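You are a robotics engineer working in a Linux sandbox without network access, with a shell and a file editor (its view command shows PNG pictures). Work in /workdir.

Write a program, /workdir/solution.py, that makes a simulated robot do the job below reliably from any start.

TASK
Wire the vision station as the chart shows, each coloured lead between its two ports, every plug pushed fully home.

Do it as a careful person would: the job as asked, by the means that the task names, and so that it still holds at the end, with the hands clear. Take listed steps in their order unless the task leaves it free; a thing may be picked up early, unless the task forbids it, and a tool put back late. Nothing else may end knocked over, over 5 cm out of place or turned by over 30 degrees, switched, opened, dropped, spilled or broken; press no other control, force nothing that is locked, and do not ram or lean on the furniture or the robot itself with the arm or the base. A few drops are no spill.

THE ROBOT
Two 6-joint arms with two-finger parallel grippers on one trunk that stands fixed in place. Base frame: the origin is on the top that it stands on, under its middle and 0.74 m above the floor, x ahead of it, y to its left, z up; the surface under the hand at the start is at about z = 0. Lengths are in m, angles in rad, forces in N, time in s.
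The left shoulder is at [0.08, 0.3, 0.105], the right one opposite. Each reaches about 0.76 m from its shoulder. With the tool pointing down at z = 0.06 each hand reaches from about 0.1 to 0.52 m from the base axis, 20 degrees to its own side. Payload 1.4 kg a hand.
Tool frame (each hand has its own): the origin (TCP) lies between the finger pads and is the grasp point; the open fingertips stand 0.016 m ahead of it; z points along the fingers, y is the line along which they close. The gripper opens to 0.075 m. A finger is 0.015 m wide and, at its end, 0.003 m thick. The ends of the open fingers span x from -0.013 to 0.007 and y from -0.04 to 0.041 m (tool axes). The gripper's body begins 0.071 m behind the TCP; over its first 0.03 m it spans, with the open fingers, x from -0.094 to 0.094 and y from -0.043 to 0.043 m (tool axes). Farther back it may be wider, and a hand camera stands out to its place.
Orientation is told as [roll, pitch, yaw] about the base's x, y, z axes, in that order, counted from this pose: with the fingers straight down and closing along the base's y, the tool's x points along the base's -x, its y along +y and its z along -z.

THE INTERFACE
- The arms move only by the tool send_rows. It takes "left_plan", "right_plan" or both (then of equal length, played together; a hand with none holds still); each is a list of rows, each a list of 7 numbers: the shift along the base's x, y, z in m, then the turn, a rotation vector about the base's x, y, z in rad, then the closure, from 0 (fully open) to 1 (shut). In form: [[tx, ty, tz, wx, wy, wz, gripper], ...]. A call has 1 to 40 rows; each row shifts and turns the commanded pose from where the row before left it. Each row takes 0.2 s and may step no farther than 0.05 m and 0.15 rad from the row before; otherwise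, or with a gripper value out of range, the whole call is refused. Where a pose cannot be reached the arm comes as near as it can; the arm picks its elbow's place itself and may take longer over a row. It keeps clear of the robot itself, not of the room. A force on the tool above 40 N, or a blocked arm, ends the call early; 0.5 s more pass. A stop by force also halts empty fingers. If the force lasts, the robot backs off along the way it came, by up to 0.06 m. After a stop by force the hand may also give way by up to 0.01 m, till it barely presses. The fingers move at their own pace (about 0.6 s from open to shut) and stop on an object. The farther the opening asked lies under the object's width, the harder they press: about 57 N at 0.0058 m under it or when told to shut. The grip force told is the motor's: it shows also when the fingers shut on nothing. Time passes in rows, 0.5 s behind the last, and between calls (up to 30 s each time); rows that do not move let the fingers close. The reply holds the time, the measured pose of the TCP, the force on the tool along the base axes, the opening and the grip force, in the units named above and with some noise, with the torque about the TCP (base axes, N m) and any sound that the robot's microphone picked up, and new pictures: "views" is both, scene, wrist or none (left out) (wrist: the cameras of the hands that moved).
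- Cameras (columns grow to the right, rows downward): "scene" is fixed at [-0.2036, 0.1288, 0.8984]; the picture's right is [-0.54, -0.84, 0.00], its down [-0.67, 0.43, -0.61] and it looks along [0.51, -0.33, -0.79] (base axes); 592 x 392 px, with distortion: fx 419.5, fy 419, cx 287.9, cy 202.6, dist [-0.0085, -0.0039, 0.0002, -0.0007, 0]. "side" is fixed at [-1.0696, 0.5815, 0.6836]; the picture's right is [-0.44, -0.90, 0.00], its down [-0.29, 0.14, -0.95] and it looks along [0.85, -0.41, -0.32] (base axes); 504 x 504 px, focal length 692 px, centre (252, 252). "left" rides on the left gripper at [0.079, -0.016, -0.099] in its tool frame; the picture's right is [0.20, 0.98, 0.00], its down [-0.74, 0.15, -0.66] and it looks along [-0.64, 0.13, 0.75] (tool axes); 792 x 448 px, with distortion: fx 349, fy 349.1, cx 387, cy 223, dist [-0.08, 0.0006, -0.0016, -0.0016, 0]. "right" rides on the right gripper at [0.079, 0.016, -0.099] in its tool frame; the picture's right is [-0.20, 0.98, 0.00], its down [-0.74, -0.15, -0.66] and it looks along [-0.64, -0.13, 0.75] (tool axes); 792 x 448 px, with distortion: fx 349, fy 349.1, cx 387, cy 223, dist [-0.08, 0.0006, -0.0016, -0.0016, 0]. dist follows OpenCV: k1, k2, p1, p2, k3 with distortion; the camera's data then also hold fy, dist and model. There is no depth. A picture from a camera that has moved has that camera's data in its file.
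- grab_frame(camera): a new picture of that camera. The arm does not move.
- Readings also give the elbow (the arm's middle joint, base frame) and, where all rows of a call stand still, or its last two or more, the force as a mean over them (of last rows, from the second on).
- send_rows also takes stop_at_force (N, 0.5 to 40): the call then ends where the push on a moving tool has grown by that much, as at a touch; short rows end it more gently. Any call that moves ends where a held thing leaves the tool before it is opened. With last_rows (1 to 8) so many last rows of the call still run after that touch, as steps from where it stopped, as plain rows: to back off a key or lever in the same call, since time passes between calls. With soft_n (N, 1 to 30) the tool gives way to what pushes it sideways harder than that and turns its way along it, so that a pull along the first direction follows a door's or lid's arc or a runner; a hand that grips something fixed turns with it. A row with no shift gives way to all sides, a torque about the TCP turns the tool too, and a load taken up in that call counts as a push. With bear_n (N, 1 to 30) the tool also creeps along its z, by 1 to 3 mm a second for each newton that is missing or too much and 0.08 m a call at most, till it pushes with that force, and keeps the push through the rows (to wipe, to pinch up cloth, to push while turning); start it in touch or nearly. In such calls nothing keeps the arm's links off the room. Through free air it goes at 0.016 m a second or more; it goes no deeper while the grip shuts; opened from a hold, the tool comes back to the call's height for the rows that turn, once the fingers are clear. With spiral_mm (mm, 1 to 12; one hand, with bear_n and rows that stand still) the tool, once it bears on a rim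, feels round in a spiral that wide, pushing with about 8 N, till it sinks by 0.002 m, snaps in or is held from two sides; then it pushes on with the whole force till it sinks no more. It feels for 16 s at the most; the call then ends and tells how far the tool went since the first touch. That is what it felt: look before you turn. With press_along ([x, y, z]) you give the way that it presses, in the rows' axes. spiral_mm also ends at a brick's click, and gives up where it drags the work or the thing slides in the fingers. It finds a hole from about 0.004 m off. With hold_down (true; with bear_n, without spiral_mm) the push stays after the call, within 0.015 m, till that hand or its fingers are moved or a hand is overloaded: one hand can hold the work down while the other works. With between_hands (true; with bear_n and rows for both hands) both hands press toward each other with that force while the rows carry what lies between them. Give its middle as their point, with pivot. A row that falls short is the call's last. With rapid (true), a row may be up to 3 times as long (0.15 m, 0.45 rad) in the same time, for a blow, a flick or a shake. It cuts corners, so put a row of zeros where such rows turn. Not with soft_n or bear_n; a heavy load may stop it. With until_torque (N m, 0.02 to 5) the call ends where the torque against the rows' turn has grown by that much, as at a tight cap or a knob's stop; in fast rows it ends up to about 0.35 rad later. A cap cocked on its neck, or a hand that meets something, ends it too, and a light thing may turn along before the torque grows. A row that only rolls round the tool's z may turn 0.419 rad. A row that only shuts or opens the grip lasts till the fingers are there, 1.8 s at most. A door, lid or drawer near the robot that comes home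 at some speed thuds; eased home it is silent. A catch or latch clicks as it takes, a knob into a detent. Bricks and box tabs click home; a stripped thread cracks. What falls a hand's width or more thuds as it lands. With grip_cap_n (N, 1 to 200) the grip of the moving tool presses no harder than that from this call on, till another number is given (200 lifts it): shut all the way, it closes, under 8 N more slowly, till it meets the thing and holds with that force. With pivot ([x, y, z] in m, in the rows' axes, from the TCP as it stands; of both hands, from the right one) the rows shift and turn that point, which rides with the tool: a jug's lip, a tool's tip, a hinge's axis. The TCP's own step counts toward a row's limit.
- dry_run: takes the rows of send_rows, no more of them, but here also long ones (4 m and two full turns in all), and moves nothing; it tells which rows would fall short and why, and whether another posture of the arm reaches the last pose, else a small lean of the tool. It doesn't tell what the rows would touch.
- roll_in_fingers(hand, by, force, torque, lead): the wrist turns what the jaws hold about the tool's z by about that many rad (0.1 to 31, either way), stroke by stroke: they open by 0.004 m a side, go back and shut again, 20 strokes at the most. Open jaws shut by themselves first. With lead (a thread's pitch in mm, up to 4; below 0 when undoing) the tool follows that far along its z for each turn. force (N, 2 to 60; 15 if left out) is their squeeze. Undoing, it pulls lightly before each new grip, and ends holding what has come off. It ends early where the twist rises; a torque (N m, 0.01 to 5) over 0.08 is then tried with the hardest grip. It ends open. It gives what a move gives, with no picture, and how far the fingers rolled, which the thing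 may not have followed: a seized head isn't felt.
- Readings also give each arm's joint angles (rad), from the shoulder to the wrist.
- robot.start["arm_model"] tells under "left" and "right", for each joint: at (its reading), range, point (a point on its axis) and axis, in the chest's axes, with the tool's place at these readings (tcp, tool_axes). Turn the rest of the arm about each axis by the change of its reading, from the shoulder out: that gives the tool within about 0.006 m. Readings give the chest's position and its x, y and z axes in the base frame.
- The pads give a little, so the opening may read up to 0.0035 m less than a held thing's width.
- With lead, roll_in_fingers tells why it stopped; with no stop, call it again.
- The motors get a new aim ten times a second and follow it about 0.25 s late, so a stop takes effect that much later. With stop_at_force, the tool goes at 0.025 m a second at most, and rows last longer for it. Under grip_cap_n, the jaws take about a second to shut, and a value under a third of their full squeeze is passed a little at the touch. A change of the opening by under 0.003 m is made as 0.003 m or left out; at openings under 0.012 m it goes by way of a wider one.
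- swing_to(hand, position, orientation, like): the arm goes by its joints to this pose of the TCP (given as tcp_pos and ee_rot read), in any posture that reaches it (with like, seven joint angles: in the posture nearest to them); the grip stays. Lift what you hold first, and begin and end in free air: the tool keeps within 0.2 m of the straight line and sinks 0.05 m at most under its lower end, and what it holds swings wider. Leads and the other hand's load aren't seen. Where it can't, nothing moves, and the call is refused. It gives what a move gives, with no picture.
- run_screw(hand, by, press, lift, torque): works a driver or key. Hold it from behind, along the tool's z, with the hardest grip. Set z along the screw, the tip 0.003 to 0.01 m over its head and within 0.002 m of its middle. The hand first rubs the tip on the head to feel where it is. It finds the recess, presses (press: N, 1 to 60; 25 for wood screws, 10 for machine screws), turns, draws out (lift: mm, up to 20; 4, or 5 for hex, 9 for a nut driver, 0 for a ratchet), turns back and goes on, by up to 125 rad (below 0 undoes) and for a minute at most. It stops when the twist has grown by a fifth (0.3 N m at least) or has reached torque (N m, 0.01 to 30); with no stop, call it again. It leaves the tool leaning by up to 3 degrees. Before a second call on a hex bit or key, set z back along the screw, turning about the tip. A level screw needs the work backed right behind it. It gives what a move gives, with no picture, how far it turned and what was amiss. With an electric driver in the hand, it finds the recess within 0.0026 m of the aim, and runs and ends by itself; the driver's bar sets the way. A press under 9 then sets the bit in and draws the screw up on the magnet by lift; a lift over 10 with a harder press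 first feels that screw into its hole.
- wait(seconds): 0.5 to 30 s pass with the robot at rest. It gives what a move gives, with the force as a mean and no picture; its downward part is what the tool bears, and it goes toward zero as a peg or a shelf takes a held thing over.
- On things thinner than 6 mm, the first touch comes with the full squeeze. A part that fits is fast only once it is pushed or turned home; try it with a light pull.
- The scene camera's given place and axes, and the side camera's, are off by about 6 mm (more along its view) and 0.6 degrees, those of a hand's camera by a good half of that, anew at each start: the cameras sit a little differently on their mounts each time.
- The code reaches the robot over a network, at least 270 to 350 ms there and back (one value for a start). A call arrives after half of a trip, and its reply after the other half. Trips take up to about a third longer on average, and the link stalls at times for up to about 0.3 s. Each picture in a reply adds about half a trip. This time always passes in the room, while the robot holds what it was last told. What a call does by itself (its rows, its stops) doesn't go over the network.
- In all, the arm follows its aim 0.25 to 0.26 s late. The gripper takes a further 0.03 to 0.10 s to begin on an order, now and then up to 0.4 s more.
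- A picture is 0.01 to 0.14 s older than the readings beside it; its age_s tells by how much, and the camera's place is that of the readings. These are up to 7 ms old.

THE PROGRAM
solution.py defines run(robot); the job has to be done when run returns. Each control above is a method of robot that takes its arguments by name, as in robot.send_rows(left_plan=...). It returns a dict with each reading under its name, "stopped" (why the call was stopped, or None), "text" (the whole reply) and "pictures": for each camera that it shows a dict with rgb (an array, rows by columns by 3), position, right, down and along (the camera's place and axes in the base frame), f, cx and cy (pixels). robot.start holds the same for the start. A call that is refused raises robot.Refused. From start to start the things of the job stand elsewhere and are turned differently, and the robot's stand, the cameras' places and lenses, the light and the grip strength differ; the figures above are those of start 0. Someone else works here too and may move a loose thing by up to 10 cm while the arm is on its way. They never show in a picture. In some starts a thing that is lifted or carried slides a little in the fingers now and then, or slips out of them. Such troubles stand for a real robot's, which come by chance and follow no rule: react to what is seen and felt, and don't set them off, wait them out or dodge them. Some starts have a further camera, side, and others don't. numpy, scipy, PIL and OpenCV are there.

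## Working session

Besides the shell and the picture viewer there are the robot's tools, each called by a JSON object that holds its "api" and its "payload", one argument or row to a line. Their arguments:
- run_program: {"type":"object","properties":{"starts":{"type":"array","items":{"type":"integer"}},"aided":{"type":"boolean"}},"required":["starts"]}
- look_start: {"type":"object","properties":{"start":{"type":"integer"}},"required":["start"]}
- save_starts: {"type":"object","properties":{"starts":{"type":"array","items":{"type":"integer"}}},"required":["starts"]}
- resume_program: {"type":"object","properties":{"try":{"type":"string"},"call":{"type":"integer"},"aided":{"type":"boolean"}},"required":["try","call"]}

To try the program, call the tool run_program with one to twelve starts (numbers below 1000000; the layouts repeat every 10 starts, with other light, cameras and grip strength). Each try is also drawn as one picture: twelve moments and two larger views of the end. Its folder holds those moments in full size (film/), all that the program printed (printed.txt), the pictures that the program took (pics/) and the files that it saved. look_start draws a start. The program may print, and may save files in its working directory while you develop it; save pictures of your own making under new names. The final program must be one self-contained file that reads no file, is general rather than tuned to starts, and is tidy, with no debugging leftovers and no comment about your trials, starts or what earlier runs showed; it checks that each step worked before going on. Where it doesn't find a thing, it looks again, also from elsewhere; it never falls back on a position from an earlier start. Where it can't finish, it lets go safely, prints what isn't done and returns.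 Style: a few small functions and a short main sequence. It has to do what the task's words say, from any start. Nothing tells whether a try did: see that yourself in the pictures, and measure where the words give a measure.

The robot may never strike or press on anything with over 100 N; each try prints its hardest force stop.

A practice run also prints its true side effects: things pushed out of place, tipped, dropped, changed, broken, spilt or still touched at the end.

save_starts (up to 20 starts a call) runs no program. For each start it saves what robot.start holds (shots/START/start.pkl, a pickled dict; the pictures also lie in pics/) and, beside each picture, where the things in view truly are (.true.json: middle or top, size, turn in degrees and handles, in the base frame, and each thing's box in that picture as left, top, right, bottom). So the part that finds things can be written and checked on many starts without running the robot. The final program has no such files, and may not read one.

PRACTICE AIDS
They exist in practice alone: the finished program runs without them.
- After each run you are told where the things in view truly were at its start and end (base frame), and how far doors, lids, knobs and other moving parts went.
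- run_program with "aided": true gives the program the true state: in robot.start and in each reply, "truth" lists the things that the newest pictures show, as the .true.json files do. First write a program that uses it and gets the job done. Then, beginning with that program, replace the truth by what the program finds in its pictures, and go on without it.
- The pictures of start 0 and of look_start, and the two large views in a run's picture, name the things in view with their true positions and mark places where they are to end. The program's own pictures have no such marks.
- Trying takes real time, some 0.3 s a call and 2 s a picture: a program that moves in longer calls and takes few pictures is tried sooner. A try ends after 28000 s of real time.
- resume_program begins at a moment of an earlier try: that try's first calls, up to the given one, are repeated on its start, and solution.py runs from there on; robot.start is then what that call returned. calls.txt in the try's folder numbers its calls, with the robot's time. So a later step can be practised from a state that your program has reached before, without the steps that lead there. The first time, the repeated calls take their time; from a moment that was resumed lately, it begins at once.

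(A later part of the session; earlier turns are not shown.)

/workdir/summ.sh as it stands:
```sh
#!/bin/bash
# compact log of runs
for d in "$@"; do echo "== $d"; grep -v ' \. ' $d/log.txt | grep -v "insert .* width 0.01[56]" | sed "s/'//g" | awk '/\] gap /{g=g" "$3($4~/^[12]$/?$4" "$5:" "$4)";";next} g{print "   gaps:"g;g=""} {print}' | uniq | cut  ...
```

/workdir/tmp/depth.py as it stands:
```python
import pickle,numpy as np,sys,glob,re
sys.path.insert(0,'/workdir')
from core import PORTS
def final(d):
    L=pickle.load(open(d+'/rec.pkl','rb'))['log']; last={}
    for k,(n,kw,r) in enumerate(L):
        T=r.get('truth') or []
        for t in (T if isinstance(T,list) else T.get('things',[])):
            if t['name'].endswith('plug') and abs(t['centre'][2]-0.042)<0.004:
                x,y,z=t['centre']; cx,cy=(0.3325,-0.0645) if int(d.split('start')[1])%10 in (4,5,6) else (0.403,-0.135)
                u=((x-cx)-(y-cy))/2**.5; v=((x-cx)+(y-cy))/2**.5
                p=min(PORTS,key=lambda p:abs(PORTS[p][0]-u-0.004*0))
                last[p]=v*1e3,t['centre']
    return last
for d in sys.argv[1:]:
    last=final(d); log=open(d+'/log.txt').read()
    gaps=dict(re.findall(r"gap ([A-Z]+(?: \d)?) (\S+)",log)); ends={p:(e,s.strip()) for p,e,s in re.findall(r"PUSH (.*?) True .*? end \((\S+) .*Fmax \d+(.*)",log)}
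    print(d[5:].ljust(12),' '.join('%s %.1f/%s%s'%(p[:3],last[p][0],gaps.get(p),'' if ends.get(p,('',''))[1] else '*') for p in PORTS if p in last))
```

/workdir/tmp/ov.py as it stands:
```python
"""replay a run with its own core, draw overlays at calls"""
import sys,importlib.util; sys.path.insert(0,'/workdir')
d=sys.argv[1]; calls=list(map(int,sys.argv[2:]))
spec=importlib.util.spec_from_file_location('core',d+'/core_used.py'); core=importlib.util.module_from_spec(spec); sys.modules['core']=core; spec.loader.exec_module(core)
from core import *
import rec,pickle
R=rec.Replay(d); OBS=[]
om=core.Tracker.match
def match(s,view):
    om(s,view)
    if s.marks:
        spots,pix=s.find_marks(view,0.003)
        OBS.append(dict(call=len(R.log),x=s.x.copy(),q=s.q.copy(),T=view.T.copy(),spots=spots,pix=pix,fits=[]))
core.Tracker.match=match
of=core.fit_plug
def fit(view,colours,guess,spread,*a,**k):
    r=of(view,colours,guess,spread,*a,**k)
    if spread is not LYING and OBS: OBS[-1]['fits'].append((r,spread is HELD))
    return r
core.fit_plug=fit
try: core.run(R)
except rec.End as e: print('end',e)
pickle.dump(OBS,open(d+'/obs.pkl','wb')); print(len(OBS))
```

{"api": "run_program", "payload": {
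  "starts": [24,29,46,56,44,48,49,51,52,53,58,59],
  "aided": true
}}

```text
start 24: the program ran to its end; ended at 858 s after 692 calls; force stops 0; side effects: none; picture: runs/036_start24/film.png
truly, at the start (base frame, m): green lead middle [0.16, -0.081, 0.005]; green plug middle [0.265, -0.115, 0.008], turned -61.0 degrees; green plug middle [0.189, 0.026, 0.008], turned -62.0 degrees; red lead middle [0.016, 0.11, 0.004]; red plug middle [0.124, 0.125, 0.008], turned -35.0 degrees; red plug middle [-0.007, 0.217, 0.008], turned -35.0 degrees; yellow lead middle [0.43, -0.411, 0.004]; yellow plug middle [0.445, -0.303, 0.008], turned -55.0 degrees; yellow plug middle [0.538, -0.433, 0.008], turned -55.0 degrees; blue lead middle [0.224, -0.148, 0.004]; blue plug middle [0.248, -0.042, 0.008], turned -60.0 degrees; blue plug middle [0.329, -0.18, 0.008], turned -60.0 degrees; wiring chart middle [0.514, 0.083, 0.191], turned -39.0 degrees; leaflet middle [0.75, 0.354, 0.133], turned 135.0 degrees
truly, at the end (base frame, m): green lead middle [0.225, -0.068, 0.033]; green plug middle [0.316, -0.057, 0.042], turned -44.0 degrees; green plug middle [0.215, 0.044, 0.042], turned -44.0 degrees; red lead middle [0.177, -0.017, 0.035]; red plug middle [0.29, -0.033, 0.042], turned -45.0 degrees; red plug middle [0.16, 0.096, 0.042], turned -44.0 degrees; yellow lead middle [0.378, -0.219, 0.032]; yellow plug middle [0.363, -0.106, 0.042], turned -44.0 degrees; yellow plug middle [0.492, -0.236, 0.041], turned -45.0 degrees; blue lead middle [0.328, -0.166, 0.031]; blue plug middle [0.338, -0.082, 0.042], turned -46.0 degrees; blue plug middle [0.439, -0.183, 0.042], turned -46.0 degrees; wiring chart middle [0.514, 0.083, 0.191], turned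 -39.0 degrees; leaflet middle [0.75, 0.354, 0.133], turned 135.0 degrees
['All four leads are plugged in.'] troubles 1 cpu 55

start 29: the program ran to its end; ended at 713 s after 548 calls; force stops 0; side effects: none; picture: runs/036_start29/film.png
truly, at the start (base frame, m): green lead middle [0.234, -0.172, 0.004]; green plug middle [0.343, -0.153, 0.008], turned -34.0 degrees; green plug middle [0.21, -0.064, 0.008], turned -34.0 degrees; red lead middle [0.187, -0.066, 0.004]; red plug middle [0.296, -0.055, 0.008], turned -37.0 degrees; red plug middle [0.168, 0.042, 0.008], turned -37.0 degrees; yellow lead middle [0.445, -0.524, 0.004]; yellow plug middle [0.392, -0.428, 0.008], turned -18.0 degrees; yellow plug middle [0.544, -0.478, 0.008], turned -18.0 degrees; blue lead middle [0.366, -0.315, 0.004]; blue plug middle [0.392, -0.21, 0.008], turned -61.0 degrees; blue plug middle [0.469, -0.35, 0.008], turned -61.0 degrees; wiring chart middle [0.543, 0.051, 0.191], turned -45.0 degrees; leaflet middle [0.821, 0.284, 0.133], turned 135.0 degrees
truly, at the end (base frame, m): green lead middle [0.28, -0.132, 0.034]; green plug middle [0.386, -0.127, 0.042], turned -44.0 degrees; green plug middle [0.285, -0.026, 0.042], turned -45.0 degrees; red lead middle [0.248, -0.087, 0.033]; red plug middle [0.361, -0.104, 0.042], turned -45.0 degrees; red plug middle [0.231, 0.026, 0.041], turned -45.0 degrees; yellow lead middle [0.449, -0.29, 0.036]; yellow plug middle [0.433, -0.177, 0.042], turned -44.0 degrees; yellow plug middle [0.563, -0.307, 0.043], turned -45.0 degrees; blue lead middle [0.406, -0.257, 0.032]; blue plug middle [0.409, -0.152, 0.042], turned -45.0 degrees; blue plug middle [0.51, -0.254, 0.042], turned -44.0 degrees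; wiring chart middle [0.543, 0.051, 0.191], turned -45.0 degrees; leaflet middle [0.821, 0.284, 0.133], turned 135.0 degrees
['All four leads are plugged in.'] troubles 1 cpu 37

start 46: the program ran to its end; ended at 612 s after 461 calls; force stops 0; side effects: none; picture: runs/036_start46/film.png
truly, at the start (base frame, m): green lead middle [0.129, -0.108, 0.005]; green plug middle [0.235, -0.101, 0.008], turned -36.0 degrees; green plug middle [0.115, 0.006, 0.008], turned -36.0 degrees; red lead middle [-0.012, 0.105, 0.004]; red plug middle [0.095, 0.124, 0.008], turned -33.0 degrees; red plug middle [-0.039, 0.211, 0.008], turned -33.0 degrees; yellow lead middle [0.493, -0.385, 0.004]; yellow plug middle [0.493, -0.276, 0.008], turned -47.0 degrees; yellow plug middle [0.602, -0.392, 0.008], turned -47.0 degrees; blue lead middle [0.204, -0.158, 0.004]; blue plug middle [0.193, -0.05, 0.008], turned -40.0 degrees; blue plug middle [0.314, -0.154, 0.008], turned -42.0 degrees; wiring chart middle [0.547, 0.082, 0.191], turned -46.0 degrees
truly, at the end (base frame, m): green lead middle [0.235, -0.068, 0.038]; green plug middle [0.316, -0.057, 0.042], turned -44.0 degrees; green plug middle [0.215, 0.045, 0.042], turned -44.0 degrees; red lead middle [0.176, -0.016, 0.039]; red plug middle [0.29, -0.033, 0.043], turned -46.0 degrees; red plug middle [0.16, 0.097, 0.042], turned -45.0 degrees; yellow lead middle [0.378, -0.219, 0.036]; yellow plug middle [0.363, -0.106, 0.042], turned -44.0 degrees; yellow plug middle [0.493, -0.236, 0.042], turned -45.0 degrees; blue lead middle [0.329, -0.175, 0.032]; blue plug middle [0.338, -0.082, 0.042], turned -46.0 degrees; blue plug middle [0.439, -0.183, 0.042], turned -45.0 degrees; wiring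 chart middle [0.547, 0.082, 0.191], turned -46.0 degrees
['All four leads are plugged in.'] troubles 0 cpu 30

start 56: the program ran to its end; ended at 633 s after 496 calls; force stops 0; side effects: none; picture: runs/036_start56/film.png
truly, at the start (base frame, m): green lead middle [0.129, -0.108, 0.005]; green plug middle [0.235, -0.101, 0.008], turned -36.0 degrees; green plug middle [0.115, 0.006, 0.008], turned -36.0 degrees; red lead middle [-0.012, 0.105, 0.004]; red plug middle [0.095, 0.124, 0.008], turned -33.0 degrees; red plug middle [-0.039, 0.211, 0.008], turned -33.0 degrees; yellow lead middle [0.493, -0.385, 0.004]; yellow plug middle [0.493, -0.276, 0.008], turned -47.0 degrees; yellow plug middle [0.602, -0.392, 0.008], turned -47.0 degrees; blue lead middle [0.204, -0.158, 0.004]; blue plug middle [0.193, -0.05, 0.008], turned -40.0 degrees; blue plug middle [0.314, -0.154, 0.008], turned -42.0 degrees; wiring chart middle [0.547, 0.082, 0.191], turned -46.0 degrees
truly, at the end (base frame, m): green lead middle [0.234, -0.069, 0.037]; green plug middle [0.316, -0.057, 0.042], turned -43.0 degrees; green plug middle [0.215, 0.044, 0.042], turned -44.0 degrees; red lead middle [0.176, -0.016, 0.038]; red plug middle [0.29, -0.033, 0.042], turned -46.0 degrees; red plug middle [0.16, 0.097, 0.042], turned -46.0 degrees; yellow lead middle [0.378, -0.219, 0.035]; yellow plug middle [0.363, -0.106, 0.042], turned -45.0 degrees; yellow plug middle [0.492, -0.236, 0.042], turned -45.0 degrees; blue lead middle [0.329, -0.175, 0.031]; blue plug middle [0.338, -0.081, 0.042], turned -46.0 degrees; blue plug middle [0.439, -0.183, 0.042], turned -45.0 degrees; wiring chart middle [0.547, 0.082, 0.191], turned -46.0 degrees
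['All four leads are plugged in.'] troubles 0 cpu 33

start 44: the program ran to its end; ended at 598 s after 458 calls; force stops 0; side effects: none; picture: runs/036_start44/film.png
truly, at the start (base frame, m): green lead middle [0.16, -0.081, 0.005]; green plug middle [0.265, -0.115, 0.008], turned -61.0 degrees; green plug middle [0.189, 0.026, 0.008], turned -62.0 degrees; red lead middle [0.016, 0.11, 0.004]; red plug middle [0.124, 0.125, 0.008], turned -35.0 degrees; red plug middle [-0.007, 0.217, 0.008], turned -35.0 degrees; yellow lead middle [0.43, -0.411, 0.004]; yellow plug middle [0.445, -0.303, 0.008], turned -55.0 degrees; yellow plug middle [0.538, -0.433, 0.008], turned -55.0 degrees; blue lead middle [0.224, -0.148, 0.004]; blue plug middle [0.248, -0.042, 0.008], turned -60.0 degrees; blue plug middle [0.329, -0.18, 0.008], turned -60.0 degrees; wiring chart middle [0.514, 0.083, 0.191], turned -39.0 degrees; leaflet middle [0.75, 0.354, 0.133], turned 135.0 degrees
truly, at the end (base frame, m): green lead middle [0.225, -0.068, 0.035]; green plug middle [0.316, -0.057, 0.042], turned -44.0 degrees; green plug middle [0.215, 0.045, 0.042], turned -44.0 degrees; red lead middle [0.176, -0.017, 0.036]; red plug middle [0.29, -0.033, 0.042], turned -46.0 degrees; red plug middle [0.16, 0.096, 0.042], turned -44.0 degrees; yellow lead middle [0.378, -0.219, 0.035]; yellow plug middle [0.363, -0.106, 0.042], turned -44.0 degrees; yellow plug middle [0.493, -0.236, 0.042], turned -45.0 degrees; blue lead middle [0.328, -0.165, 0.032]; blue plug middle [0.338, -0.081, 0.042], turned -46.0 degrees; blue plug middle [0.439, -0.183, 0.042], turned -45.0 degrees; wiring chart middle [0.514, 0.083, 0.191], turned -39.0 degrees; leaflet middle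 [0.75, 0.354, 0.133], turned 135.0 degrees
['All four leads are plugged in.'] troubles 0 cpu 30

start 48: the program ran to its end; ended at 675 s after 517 calls; force stops 0; side effects: none; picture: runs/036_start48/film.png
truly, at the start (base frame, m): green lead middle [0.227, -0.185, 0.004]; green plug middle [0.336, -0.163, 0.008], turned -32.0 degrees; green plug middle [0.2, -0.078, 0.008], turned -32.0 degrees; red lead middle [0.177, 0.105, 0.004]; red plug middle [0.286, 0.143, 0.008], turned -22.0 degrees; red plug middle [0.137, 0.201, 0.008], turned -21.0 degrees; yellow lead middle [0.514, -0.467, 0.004]; yellow plug middle [0.566, -0.37, 0.008], turned -75.0 degrees; yellow plug middle [0.607, -0.525, 0.008], turned -75.0 degrees; blue lead middle [0.356, -0.305, 0.004]; blue plug middle [0.365, -0.196, 0.008], turned -52.0 degrees; blue plug middle [0.464, -0.322, 0.008], turned -52.0 degrees; wiring chart middle [0.654, -0.021, 0.191], turned -48.0 degrees; leaflet middle [0.821, 0.284, 0.133], turned 135.0 degrees
truly, at the end (base frame, m): green lead middle [0.28, -0.132, 0.032]; green plug middle [0.386, -0.127, 0.042], turned -45.0 degrees; green plug middle [0.285, -0.026, 0.042], turned -45.0 degrees; red lead middle [0.243, -0.085, 0.035]; red plug middle [0.361, -0.104, 0.042], turned -45.0 degrees; red plug middle [0.231, 0.026, 0.042], turned -45.0 degrees; yellow lead middle [0.448, -0.29, 0.035]; yellow plug middle [0.433, -0.177, 0.042], turned -44.0 degrees; yellow plug middle [0.563, -0.306, 0.042], turned -45.0 degrees; blue lead middle [0.405, -0.256, 0.031]; blue plug middle [0.409, -0.152, 0.042], turned -46.0 degrees; blue plug middle [0.51, -0.253, 0.042], turned -45.0 degrees; wiring chart middle [0.654,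 -0.021, 0.191], turned -48.0 degrees; leaflet middle [0.821, 0.284, 0.133], turned 135.0 degrees
['All four leads are plugged in.'] troubles 0 cpu 33

start 49: the program ran to its end; ended at 642 s after 493 calls; force stops 0; side effects: none; picture: runs/036_start49/film.png
truly, at the start (base frame, m): green lead middle [0.234, -0.172, 0.004]; green plug middle [0.343, -0.153, 0.008], turned -34.0 degrees; green plug middle [0.21, -0.064, 0.008], turned -34.0 degrees; red lead middle [0.187, -0.066, 0.004]; red plug middle [0.296, -0.055, 0.008], turned -37.0 degrees; red plug middle [0.168, 0.042, 0.008], turned -37.0 degrees; yellow lead middle [0.445, -0.524, 0.004]; yellow plug middle [0.392, -0.428, 0.008], turned -18.0 degrees; yellow plug middle [0.544, -0.478, 0.008], turned -18.0 degrees; blue lead middle [0.366, -0.315, 0.004]; blue plug middle [0.392, -0.21, 0.008], turned -61.0 degrees; blue plug middle [0.469, -0.35, 0.008], turned -61.0 degrees; wiring chart middle [0.543, 0.051, 0.191], turned -45.0 degrees; leaflet middle [0.821, 0.284, 0.133], turned 135.0 degrees
truly, at the end (base frame, m): green lead middle [0.28, -0.132, 0.034]; green plug middle [0.387, -0.127, 0.042], turned -45.0 degrees; green plug middle [0.285, -0.026, 0.042], turned -45.0 degrees; red lead middle [0.248, -0.087, 0.033]; red plug middle [0.361, -0.104, 0.042], turned -45.0 degrees; red plug middle [0.231, 0.026, 0.042], turned -45.0 degrees; yellow lead middle [0.449, -0.29, 0.036]; yellow plug middle [0.433, -0.176, 0.042], turned -45.0 degrees; yellow plug middle [0.563, -0.306, 0.042], turned -45.0 degrees; blue lead middle [0.405, -0.257, 0.032]; blue plug middle [0.409, -0.152, 0.042], turned -45.0 degrees; blue plug middle [0.51, -0.254, 0.042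], turned -44.0 degrees; wiring chart middle [0.543, 0.051, 0.191], turned -45.0 degrees; leaflet middle [0.821, 0.284, 0.133], turned 135.0 degrees
['All four leads are plugged in.'] troubles 0 cpu 33

start 51: the program ran to its end; ended at 777 s after 591 calls; force stops 0; side effects: none; picture: runs/036_start51/film.png
truly, at the start (base frame, m): green lead middle [0.226, -0.182, 0.004]; green plug middle [0.343, -0.169, 0.008], turned -34.0 degrees; green plug middle [0.21, -0.08, 0.008], turned -34.0 degrees; red lead middle [0.138, 0.053, 0.004]; red plug middle [0.24, 0.107, 0.008], turned -13.0 degrees; red plug middle [0.084, 0.142, 0.008], turned -13.0 degrees; yellow lead middle [0.678, -0.394, 0.004]; yellow plug middle [0.785, -0.369, 0.008], turned -30.0 degrees; blue lead middle [0.344, -0.324, 0.004]; blue plug middle [0.29, -0.229, 0.008], turned -17.0 degrees; blue plug middle [0.443, -0.276, 0.008], turned -17.0 degrees; wiring chart middle [0.529, 0.027, 0.191], turned -49.0 degrees; leaflet middle [0.821, 0.284, 0.133], turned 135.0 degrees
truly, at the end (base frame, m): green lead middle [0.273, -0.123, 0.031]; green plug middle [0.387, -0.127, 0.042], turned -44.0 degrees; green plug middle [0.285, -0.026, 0.042], turned -46.0 degrees; red lead middle [0.242, -0.084, 0.036]; red plug middle [0.361, -0.104, 0.042], turned -45.0 degrees; red plug middle [0.231, 0.026, 0.042], turned -45.0 degrees; yellow lead middle [0.448, -0.29, 0.037]; yellow plug middle [0.433, -0.177, 0.042], turned -44.0 degrees; yellow plug middle [0.563, -0.306, 0.042], turned -45.0 degrees; blue lead middle [0.405, -0.257, 0.032]; blue plug middle [0.409, -0.153, 0.042], turned -45.0 degrees; blue plug middle [0.51, -0.254, 0.042], turned -45.0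 degrees; wiring chart middle [0.529, 0.027, 0.191], turned -49.0 degrees; leaflet middle [0.821, 0.284, 0.133], turned 135.0 degrees
['All four leads are plugged in.'] troubles 0 cpu 41

start 52: the program ran to its end; ended at 1017 s after 829 calls; force stops 0; side effects: none; picture: runs/036_start52/film.png
truly, at the start (base frame, m): green lead middle [0.224, -0.207, 0.004]; green plug middle [0.333, -0.186, 0.008], turned -33.0 degrees; green plug middle [0.198, -0.1, 0.008], turned -33.0 degrees; red lead middle [0.164, 0.115, 0.004]; red plug middle [0.269, 0.146, 0.008], turned -27.0 degrees; red plug middle [0.126, 0.218, 0.008], turned -27.0 degrees; yellow lead middle [0.505, -0.475, 0.004]; yellow plug middle [0.55, -0.375, 0.008], turned -72.0 degrees; yellow plug middle [0.601, -0.527, 0.008], turned -72.0 degrees; blue lead middle [0.423, -0.334, 0.004]; blue plug middle [0.389, -0.231, 0.008], turned -29.0 degrees; blue plug middle [0.529, -0.308, 0.008], turned -29.0 degrees; wiring chart middle [0.555, 0.022, 0.191], turned -53.0 degrees; leaflet middle [0.821, 0.284, 0.133], turned 135.0 degrees
truly, at the end (base frame, m): green lead middle [0.28, -0.132, 0.032]; green plug middle [0.387, -0.127, 0.042], turned -44.0 degrees; green plug middle [0.285, -0.026, 0.042], turned -45.0 degrees; red lead middle [0.248, -0.088, 0.035]; red plug middle [0.361, -0.104, 0.042], turned -45.0 degrees; red plug middle [0.231, 0.026, 0.042], turned -45.0 degrees; yellow lead middle [0.449, -0.291, 0.035]; yellow plug middle [0.433, -0.177, 0.042], turned -44.0 degrees; yellow plug middle [0.563, -0.307, 0.042], turned -44.0 degrees; blue lead middle [0.406, -0.257, 0.031]; blue plug middle [0.409, -0.152, 0.042], turned -46.0 degrees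; blue plug middle [0.51, -0.254, 0.042], turned -44.0 degrees; wiring chart middle [0.555, 0.022, 0.191], turned -53.0 degrees; leaflet middle [0.821, 0.284, 0.133], turned 135.0 degrees
['All four leads are plugged in.'] troubles 2 cpu 61

start 53: the program ran to its end; ended at 772 s after 607 calls; force stops 0; side effects: none; picture: runs/036_start53/film.png
truly, at the start (base frame, m): green lead middle [0.212, -0.193, 0.004]; green plug middle [0.316, -0.156, 0.008], turned -24.0 degrees; green plug middle [0.17, -0.09, 0.008], turned -24.0 degrees; red lead middle [0.121, -0.018, 0.004]; red plug middle [0.23, -0.004, 0.008], turned -36.0 degrees; red plug middle [0.1, 0.09, 0.008], turned -36.0 degrees; yellow lead middle [0.53, -0.427, 0.004]; yellow plug middle [0.553, -0.32, 0.008], turned -59.0 degrees; yellow plug middle [0.635, -0.457, 0.008], turned -59.0 degrees; blue lead middle [0.344, -0.285, 0.004]; blue plug middle [0.391, -0.187, 0.008], turned -73.0 degrees; blue plug middle [0.438, -0.34, 0.008], turned -73.0 degrees; wiring chart middle [0.598, -0.039, 0.191], turned -46.0 degrees; leaflet middle [0.821, 0.284, 0.133], turned 135.0 degrees
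truly, at the end (base frame, m): green lead middle [0.28, -0.131, 0.032]; green plug middle [0.386, -0.127, 0.042], turned -45.0 degrees; green plug middle [0.285, -0.026, 0.042], turned -46.0 degrees; red lead middle [0.247, -0.088, 0.035]; red plug middle [0.361, -0.104, 0.042], turned -46.0 degrees; red plug middle [0.231, 0.026, 0.042], turned -45.0 degrees; yellow lead middle [0.449, -0.29, 0.036]; yellow plug middle [0.433, -0.177, 0.042], turned -44.0 degrees; yellow plug middle [0.563, -0.307, 0.042], turned -45.0 degrees; blue lead middle [0.405, -0.256, 0.032]; blue plug middle [0.408, -0.152, 0.042], turned -47.0 degrees; blue plug middle [0.51, -0.254, 0.042], turned -45.0 degrees; wiring chart middle [0.598, -0.039, 0.191], turned -46.0 degrees; leaflet middle [0.821, 0.284, 0.133], turned 135.0 degrees
['All four leads are plugged in.'] troubles 1 cpu 39

start 58: the program ran to its end; ended at 675 s after 519 calls; force stops 0; side effects: none; picture: runs/036_start58/film.png
truly, at the start (base frame, m): green lead middle [0.227, -0.185, 0.004]; green plug middle [0.336, -0.163, 0.008], turned -32.0 degrees; green plug middle [0.2, -0.078, 0.008], turned -32.0 degrees; red lead middle [0.177, 0.105, 0.004]; red plug middle [0.286, 0.143, 0.008], turned -22.0 degrees; red plug middle [0.137, 0.201, 0.008], turned -21.0 degrees; yellow lead middle [0.514, -0.467, 0.004]; yellow plug middle [0.566, -0.37, 0.008], turned -75.0 degrees; yellow plug middle [0.607, -0.525, 0.008], turned -75.0 degrees; blue lead middle [0.356, -0.305, 0.004]; blue plug middle [0.365, -0.196, 0.008], turned -52.0 degrees; blue plug middle [0.464, -0.322, 0.008], turned -52.0 degrees; wiring chart middle [0.654, -0.021, 0.191], turned -48.0 degrees; leaflet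 middle [0.821, 0.284, 0.133], turned 135.0 degrees
truly, at the end (base frame, m): green lead middle [0.28, -0.132, 0.032]; green plug middle [0.387, -0.127, 0.042], turned -45.0 degrees; green plug middle [0.285, -0.026, 0.042], turned -45.0 degrees; red lead middle [0.242, -0.084, 0.036]; red plug middle [0.361, -0.104, 0.042], turned -45.0 degrees; red plug middle [0.231, 0.026, 0.042], turned -45.0 degrees; yellow lead middle [0.448, -0.29, 0.036]; yellow plug middle [0.433, -0.176, 0.042], turned -45.0 degrees; yellow plug middle [0.563, -0.306, 0.042], turned -45.0 degrees; blue lead middle [0.405, -0.257, 0.032]; blue plug middle [0.409, -0.153, 0.042], turned -45.0 degrees; blue plug middle [0.51, -0.253, 0.042], turned -45.0 degrees; wiring chart middle [0.654, -0.021, 0.191], turned -48.0 degrees; leaflet middle [0.821, 0.284, 0.133], turned 135.0 degrees
['All four leads are plugged in.'] troubles 0 cpu 33

start 59: the program ran to its end; ended at 671 s after 499 calls; force stops 0; side effects: none; picture: runs/036_start59/film.png
truly, at the start (base frame, m): green lead middle [0.234, -0.172, 0.004]; green plug middle [0.343, -0.153, 0.008], turned -34.0 degrees; green plug middle [0.21, -0.064, 0.008], turned -34.0 degrees; red lead middle [0.187, -0.066, 0.004]; red plug middle [0.296, -0.055, 0.008], turned -37.0 degrees; red plug middle [0.168, 0.042, 0.008], turned -37.0 degrees; yellow lead middle [0.445, -0.524, 0.004]; yellow plug middle [0.392, -0.428, 0.008], turned -18.0 degrees; yellow plug middle [0.544, -0.478, 0.008], turned -18.0 degrees; blue lead middle [0.366, -0.315, 0.004]; blue plug middle [0.392, -0.21, 0.008], turned -61.0 degrees; blue plug middle [0.469, -0.35, 0.008], turned -61.0 degrees; wiring chart middle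 [0.543, 0.051, 0.191], turned -45.0 degrees; leaflet middle [0.821, 0.284, 0.133], turned 135.0 degrees
truly, at the end (base frame, m): green lead middle [0.28, -0.132, 0.034]; green plug middle [0.386, -0.127, 0.042], turned -45.0 degrees; green plug middle [0.285, -0.026, 0.042], turned -45.0 degrees; red lead middle [0.248, -0.087, 0.033]; red plug middle [0.361, -0.104, 0.042], turned -45.0 degrees; red plug middle [0.231, 0.026, 0.042], turned -45.0 degrees; yellow lead middle [0.449, -0.29, 0.036]; yellow plug middle [0.433, -0.176, 0.042], turned -45.0 degrees; yellow plug middle [0.563, -0.306, 0.042], turned -45.0 degrees; blue lead middle [0.405, -0.257, 0.032]; blue plug middle [0.409, -0.152, 0.042], turned -45.0 degrees; blue plug middle [0.51, -0.254, 0.042], turned -45.0 degrees; wiring chart middle [0.543, 0.051, 0.191], turned -45.0 degrees; leaflet middle [0.821, 0.284, 0.133], turned 135.0 degrees
['All four leads are plugged in.'] troubles 0 cpu 34
```

```bash
cd /workdir; cp core.py tmp/core_036.py; python3 tmp/depth.py runs/036_*; for d in runs/036_*; do echo $d; grep -E "PUSH.*False|!! [a-z]|press_again|HEARD" $d/log.txt | cut -c1-120; done;  bash summ.sh runs/036_start52 | cut -c1-115 | sed -n '14,60p'
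```

```text
036_start24  LIG -8.5/0.2 CAM -6.4/-0.2 OUT -7.8/-0.2 LAN -6.4/0.2 USB -8.5/-0.3 IN  -7.8/-0.3 BEA -8.5/0.1 SEN -8.5/0.1*
036_start29  LIG -7.8/0.4 CAM -6.4/-0.4 OUT -7.8/-0.2 LAN -6.4/-0.2 USB -7.8/-0.2* IN  -8.5/-0.2 BEA -8.5/-0.1 SEN -8.5/-0.5
036_start44  LIG -8.5/0.1 CAM -5.7/-0.4 OUT -7.8/-0.2 LAN -6.4/-0.2 USB -7.8/-0.4 IN  -7.8/-0.3 BEA -8.5/-0.4 SEN -7.8/-0.5
036_start46  LIG -7.8/-0.2 CAM -5.7/-0.3 OUT -7.8/-0.2 LAN -6.4/-0.0 USB -8.5/-0.5 IN  -7.8/-0.3 BEA -8.5/-0.2 SEN -7.8/-0.4
036_start48  LIG -7.8/-0.3 CAM -6.4/-0.6 OUT -7.8/-0.1 LAN -6.4/-0.2 USB -7.8/-0.5 IN  -8.5/-0.3 BEA -7.8/-0.3 SEN -7.8/-0.1
036_start49  LIG -7.8/-0.0 CAM -6.4/-0.1 OUT -7.8/-0.2 LAN -5.7/-0.2 USB -7.8/-0.2 IN  -7.8/-0.4* BEA -8.5/-0.2 SEN -7.8/-0.3
036_start51  LIG -7.8/-0.2 CAM -6.4/-0.4 OUT -7.8/-0.4 LAN -5.7/-0.2 USB -8.5/-0.7 IN  -8.5/-0.5 BEA -8.5/-0.3 SEN -7.8/-0.8
036_start52  LIG -7.8/-0.1 CAM -6.4/-0.3 OUT -7.8/-0.1 LAN -5.7/-0.4* USB -7.8/-0.4 IN  -8.5/-0.5 BEA -8.5/-0.3 SEN -8.5/-0.5
036_start53  LIG -7.8/0.0 CAM -6.4/-0.2 OUT -7.8/-0.1 LAN -6.4/-0.3* USB -8.5/-0.1 IN  -8.5/-0.2 BEA -8.5/-0.1 SEN -8.5/-0.1
036_start56  LIG -7.8/-0.2 CAM -6.4/-0.4 OUT -7.8/-0.3 LAN -6.4/0.1 USB -7.8/-0.4 IN  -7.8/-0.3 BEA -8.5/-0.2* SEN -8.5/-0.3
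036_start58  LIG -7.8/-0.2 CAM -6.4/-0.4 OUT -7.8/-0.2 LAN -5.7/-0.2 USB -8.5/-0.4 IN  -7.8/-0.4 BEA -7.8/-0.3 SEN -7.8/-0.3
036_start59  LIG -7.8/-0.0 CAM -6.4/-0.4 OUT -7.8/-0.3 LAN -6.4/-0.4 USB -7.8/-0.5 IN  -7.8/-0.3 BEA -8.5/-0.4* SEN -7.8/-0.6
runs/036_start24
[422]   PUSH SENSOR False aimed (-12.4 1.0 -1.7) end (-9.4 1.0 -0.2) steps 27 light 22 Fmax 9 
[483]   PUSH SENSOR False aimed (-11.7 2.2 0.4) end (-10.9 1.1 -0.2) steps 27 light 20 Fmax 7 
[544]   PUSH SENSOR False aimed (-10.1 2.5 -0.2) end (-10.4 1.0 -0.2) steps 27 light 22 Fmax 5 
[545] !! advance yellow: the plug does not go in
runs/036_start29
[255] !! advance green: the plug has slid in the fingers
runs/036_start44
runs/036_start46
runs/036_start48
runs/036_start49
runs/036_start51
runs/036_start52
[295] !! advance red: a pose was out of reach
[584]   PUSH SENSOR False aimed (-10.3 -0.5 -1.6) end (-8.9 0.9 0.7) steps 27 light 22 Fmax 11 
[645]   PUSH SENSOR False aimed (-7.8 2.2 0.7) end (-7.7 1.0 0.5) steps 27 light 22 Fmax 10 
[706]   PUSH SENSOR False aimed (-8.4 0.5 0.7) end (-7.8 1.0 0.6) steps 27 light 22 Fmax 8 
[707] !! advance yellow: the plug does not go in
runs/036_start53
[325] !! advance yellow: the plug has slid in the fingers
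[474]  > press_again
runs/036_start56
[387]   PUSH LIGHT False aimed (-8.2 -2.4 -8.3) end (-8.2 -2.1 -8.4) steps 2 light 2 Fmax 1 
runs/036_start58
runs/036_start59
[211]   PUSH BEACON True aimed (-9.4 0.4 -0.1) end (-2.1 0.2 0.6) steps 7 light 2 Fmax 17 snap
[231] search red [LIGHT, OUT 2] (-297 117 6 y17) (-452 64 6 y20) 1312 others 2 harm [0, 0]
[231]  > bring_plug
[231]  > tow
[234]   onto cable (0.3 7.2)
[237]   onto cable (-0.9 -0.2)
[237]   cable grip (-323 -16 13 y-54)
[262]   no route (100 -140 130 y0)
[286] search red [LIGHT, OUT 2] (-394 7 6 y12) 2533 others 2 harm [0, 0]
[286]  > bring_plug
[286]  > tow
[289]   onto cable (-0.5 -0.6)
[292]   onto cable (-0.2 1.8)
[292]   cable grip (-276 -91 13 y-53)
[295] !! advance red: a pose was out of reach
   gaps: LIGHT inf; OUT2 inf;
[321]   no route (100 -140 130 y-0)
[345] search red [LIGHT, OUT 2] (-394 7 6 y12) 2569 others 2 harm [0, 0]
[345]  > bring_plug
[345]  > tow
[348]   onto cable (-0.5 -0.2)
[351]   onto cable (-0.1 2.0)
[351]   cable grip (-257 -72 13 y-39)
[364] search red [LIGHT, OUT 2] (-241 -28 6 y31) (-349 -51 6 y8) 668 others 2 harm [0, 0]
[366]  pick (-241 -28 6 y31) tilt 0.65 back 22 turn -0.0
[404]   PUSH OUT 2 True aimed (-8.9 1.0 -0.4) end (-0.8 -0.1 0.3) steps 9 light 3 Fmax 21 snap
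[412] search red [LIGHT] (-257 -63 6 y35) 544 others 2 harm [0]
[414]  pick (-257 -63 6 y35) tilt 0.65 back 22 turn -0.0
[450]   PUSH LIGHT True aimed (-7.6 -0.9 -0.6) end (0.6 -1.5 -0.2) steps 8 light 3 Fmax 17 snap
[452]   no route (100 -140 130 y0)
[458] search yellow [IN 1, SENSOR] (283 -60 7 y-28) (423 -135 13 y-28) 981 others 0 harm [0, 0]
[460]  pick (283 -60 7 y-28) tilt 0.65 back 22 turn -0.0
[496]   PUSH IN 1 True aimed (-8.9 -0.0 -0.4) end (-0.3 0.3 0.4) steps 8 light 4 Fmax 17 snap
[504] search yellow [SENSOR] (253 -112 9 y-45) 102 others 0 harm [0]
[506]  pick (253 -112 9 y-45) tilt 0.65 back 22 turn -0.0
[584]   PUSH SENSOR False aimed (-10.3 -0.5 -1.6) end (-8.9 0.9 0.7) steps 27 light 22 Fmax 11 
[645]   PUSH SENSOR False aimed (-7.8 2.2 0.7) end (-7.7 1.0 0.5) steps 27 light 22 Fmax 10 
[706]   PUSH SENSOR False aimed (-8.4 0.5 0.7) end (-7.8 1.0 0.6) steps 27 light 22 Fmax 8 
[707] !! advance yellow: the plug does not go in
[708]   lay down (237 -128 19 y-45)
[713]   no route (236 -55 110 y0)
   gaps: SENSOR inf;
[722] search yellow [SENSOR] (250 -113 10 y-39) 102 others 0 harm [0]
[724]  pick (250 -113 10 y-39) tilt 0.65 back 22 turn -0.0
[731]  > draw_back
[762]   PUSH SENSOR True aimed (-9.8 -0.6 -0.2) end (-1.2 0.6 0.9) steps 7 light 2 Fmax 19 snap
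   gaps: LIGHT -0.1; CAMERA -0.3; OUT2 -0.1; LAN -0.4; USB -0.4; IN1 -0.5;
```

```bash
cd /workdir && awk -F'[][]' '$2>=506 && $2<=560' runs/036_start52/log.txt | cut -c1-110; echo; awk -F'[][]' '$2>=340 && $2<=400' runs/036_start24/log.txt | cut -c1-110;  echo; awk -F'[][]' '$2>=236 && $2<=256' runs/036_start29/log.txt | cut -c1-110; awk -F'[][]' '$2>=305 && $2<=326' runs/036_start53/log.txt | cut -c1-110;  awk -F'[][]' '$2>=360 && $2<=387' runs/036_start56/log.txt | cut -c1-110; (python3 tmp/ov.py runs/036_start52 | tail -1) & (python3 tmp/ov.py runs/036_start24 | tail -1); wait
```

```text
[506]  pick (253 -112 9 y-45) tilt 0.65 back 22 turn -0.0
[514]  insert SENSOR width 0.0161
[515]   . held True (-0.4 0.9 -0.1 0.5 0.2 0.5) seen 7
[518]   . held False (-0.4 0.9 -0.1 0.5 0.2 0.5) seen 9
[521]   . held True (-1.7 1.0 0.2 0.7 1.2 0.0) seen 10
[525]   . held False (-1.7 1.0 0.2 0.7 1.2 0.0) seen 7
[527]   . held True (-1.8 1.0 0.3 1.1 1.2 -0.2) seen 7
[529]   . held False (-1.8 1.0 0.3 1.1 1.2 -0.2) seen 7
[532]     . cmd (2.0 0.0 0.0) F (-2.0 -3.1 1.7) at (-10.2 -0.5 -1.2 0.3 0.4 -0.2) UNSEEN 7 
[534]     . cmd (3.0 0.3 0.6) F (-5.4 1.3 0.3) at (-10.3 -0.6 -1.3 0.2 0.2 -0.0) UNSEEN 7 
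[536]     . cmd (4.0 0.6 1.3) F (-6.5 -0.3 0.1) at (-10.1 -0.5 -1.5 -0.0 0.2 -0.0)  7 
[538]     . cmd (4.0 0.8 1.9) F (-5.7 3.8 -3.4) at (-8.4 0.9 -0.2 0.1 -0.3 0.9)  7 
[540]     . cmd (7.0 0.4 1.0) F (-5.9 -2.0 0.3) at (-6.7 1.1 0.6 -0.2 -0.7 1.0)  7 
[542]     . cmd (4.0 -0.2 0.6) F (-3.3 -0.4 0.8) at (-7.0 1.2 0.7 -0.3 -0.6 0.6)  7 
[544]     . cmd (4.0 -0.8 0.3) F (-2.9 0.2 -0.6) at (-6.8 1.0 0.6 0.7 -0.4 -0.1)  7 
[546]     . cmd (4.0 -1.4 -0.1) F (-5.7 3.8 -2.0) at (-6.5 1.1 0.6 0.5 -0.3 0.4)  7 
[548]     . cmd (4.0 -2.0 -0.4) F (-5.4 3.9 0.9) at (-6.9 0.6 0.6 0.5 -0.4 -0.9)  7 
[550]     . cmd (4.0 -2.5 -0.9) F (-5.9 4.2 0.7) at (-6.9 0.8 0.6 0.3 -0.3 -0.2)  7 
[552]     . cmd (4.0 -3.1 -1.3) F (-6.7 8.3 -0.9) at (-8.6 1.3 0.9 0.5 1.4 -0.2)  7 
[554]     . cmd (4.0 -3.7 -1.7) F (-4.7 3.3 2.4) at (-9.2 0.9 0.8 1.1 0.6 -0.6)  7 
[556]     . cmd (7.0 -1.8 -0.9) F (-9.0 3.2 2.3) at (-8.6 1.0 0.7 0.4 -0.1 -0.1)  7 
[558]     . cmd (4.0 -2.4 -1.2) F (-3.4 2.7 1.5) at (-8.6 1.3 0.7 0.2 -0.0 0.7)  7 
[560]     . cmd (4.0 -3.1 -1.5) F (-2.7 -0.3 2.3) at (-8.6 1.2 0.7 0.8 -0.1 0.2)  7 

[342] search yellow ['SENSOR'] (263 -111 8 y-50) 124 others 0 harm [0]
[344]  pick (263 -111 8 y-50) tilt 0.65 back 22 turn -0.0
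[352]  insert SENSOR width 0.016
[353]   . held True (1.3 0.9 -0.0 -0.8 0.1 0.4) seen 6
[356]   . held False (1.3 0.9 -0.0 -0.8 0.1 0.4) seen 8
[359]   . held True (-0.9 1.2 0.3 -1.1 1.4 0.1) seen 10
[363]   . held True (-3.2 1.5 0.4 -0.4 3.6 0.1) seen 6
[365]   . held False (-3.2 1.5 0.4 -0.4 3.6 0.1) seen 6
[367]   . held True (-3.5 1.5 0.5 -0.7 3.4 -0.0) seen 6
[370]     . cmd (2.0 0.0 0.0) F (-1.3 -2.1 -0.9) at (-12.2 0.2 -0.7 0.3 0.7 -0.1) UNSEEN 6 
[372]     . cmd (3.0 -0.2 0.7) F (-4.1 -0.2 0.5) at (-12.0 0.2 -0.8 0.4 0.7 -0.1) UNSEEN 6 
[374]     . cmd (4.0 -0.4 1.3) F (-4.0 -1.2 0.6) at (-11.7 0.3 -0.7 0.4 0.6 0.0) UNSEEN 6 
[376]     . cmd (4.0 -0.7 2.0) F (-4.3 0.5 -0.4) at (-11.4 0.4 -0.4 0.7 0.5 0.0)  6 
[378]     . cmd (7.0 -0.3 1.0) F (-6.9 -1.4 -0.4) at (-9.8 1.1 -0.2 0.7 0.1 0.2) UNSEEN 7 
[380]     . cmd (4.0 -1.0 1.1) F (-3.3 1.4 -1.6) at (-9.9 1.1 -0.1 0.7 0.2 0.1) UNSEEN 7 
[382]     . cmd (4.0 -1.7 1.2) F (-5.0 2.5 -0.9) at (-9.9 1.1 -0.1 0.7 0.1 0.2) UNSEEN 7 
[384]     . cmd (4.0 -2.4 1.3) F (-4.2 2.2 0.2) at (-10.0 1.1 -0.1 0.7 0.2 0.1) UNSEEN 7 
[386]     . cmd (4.0 -3.1 1.3) F (-4.2 3.7 -0.5) at (-10.0 1.1 -0.1 0.6 0.2 0.1) UNSEEN 7 
[388]     . cmd (4.0 -3.8 1.4) F (-5.8 4.9 -1.5) at (-10.0 1.0 -0.1 0.6 0.2 0.2) UNSEEN 7 
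[390]     . cmd (7.0 -1.9 0.7) F (-6.4 1.2 -1.4) at (-9.8 1.1 -0.1 0.6 0.1 0.2) UNSEEN 7 
[392]     . cmd (4.0 -2.6 0.8) F (-5.0 1.7 0.5) at (-9.9 1.1 -0.1 0.6 0.1 0.1) UNSEEN 7 
[394]     . cmd (4.0 -3.3 0.8) F (-4.6 1.9 0.7) at (-9.7 1.0 -0.2 0.6 0.2 0.2) UNSEEN 7 
[396]     . cmd (4.0 -4.0 0.9) F (-5.2 2.8 -0.1) at (-9.9 1.0 -0.1 0.5 0.2 0.1) UNSEEN 7 
[398]     . cmd (7.0 -2.0 0.5) F (-7.4 0.1 0.7) at (-9.8 1.1 -0.1 0.5 0.1 0.1) UNSEEN 7 
[400]     . cmd (4.0 -2.7 0.5) F (-4.3 2.3 1.4) at (-9.7 1.0 -0.2 0.5 0.2 0.2) UNSEEN 7 

[241] search green ['CAMERA', 'LAN'] (-31 -47 6 y9) (-191 -79 6 y11) 944 others 2 harm [3, 1]
[243]  pick (-31 -47 6 y9) tilt 0.65 back 22 turn -0.0
[251]  insert LAN width 0.0162
[252]   . held True (-2.2 0.6 1.6 0.7 -6.2 -0.1) seen 18
[255]   . held True (-3.3 0.6 1.8 0.3 -5.6 -0.5) seen 18
[255] !! advance green: the plug has slid in the fingers
[256]   lay down (-28 -67 16 y12)
[311] search yellow ['IN 1', 'SENSOR'] (400 -57 7 y-16) (242 -17 8 y-14) 726 others 0 harm [0, 0]
[313]  pick (242 -17 8 y-14) tilt 0.65 back 22 turn -0.0
[321]  insert IN 1 width 0.0161
[322]   . held False (0.0 0.0 0.0 0.0 -0.0 0.0) seen 3
[325]   . held True (1.1 0.4 0.2 -0.1 -12.6 -0.5) seen 19
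[325] !! advance yellow: the plug has slid in the fingers
[326]   lay down (236 -40 18 y-15)
[362] search red ['LIGHT'] (-256 -90 6 y41) 364 others 0 harm [0]
[364]  pick (-256 -90 6 y41) tilt 0.65 back 22 turn -0.0
[372]  insert LIGHT width 0.0163
[373]   . held True (-0.3 0.5 0.8 0.4 0.3 -0.6) seen 6
[376]   . held True (-0.8 0.8 0.9 -0.2 0.6 0.1) seen 14
[378]   . held True (-0.7 0.7 0.8 0.3 0.3 -0.0) seen 11
[380]   . held True (-1.0 0.7 0.8 0.4 0.6 -0.2) seen 9
[382]   . held True (-0.7 0.7 0.8 0.2 0.5 -0.1) seen 11
[385]     . cmd (2.0 0.0 0.0) F (-0.4 1.4 0.3) at (-8.1 -2.0 -8.5 -0.3 0.2 -0.5)  12 
[387]     . cmd (0.0 0.0 0.0) F (-0.9 -0.9 -0.7) at (-8.2 -2.1 -8.4 -0.6 -0.4 -0.5)  12 
[387]   PUSH LIGHT False aimed (-8.2 -2.4 -8.3) end (-8.2 -2.1 -8.4) steps 2 light 2 Fmax 1 
269
307
```

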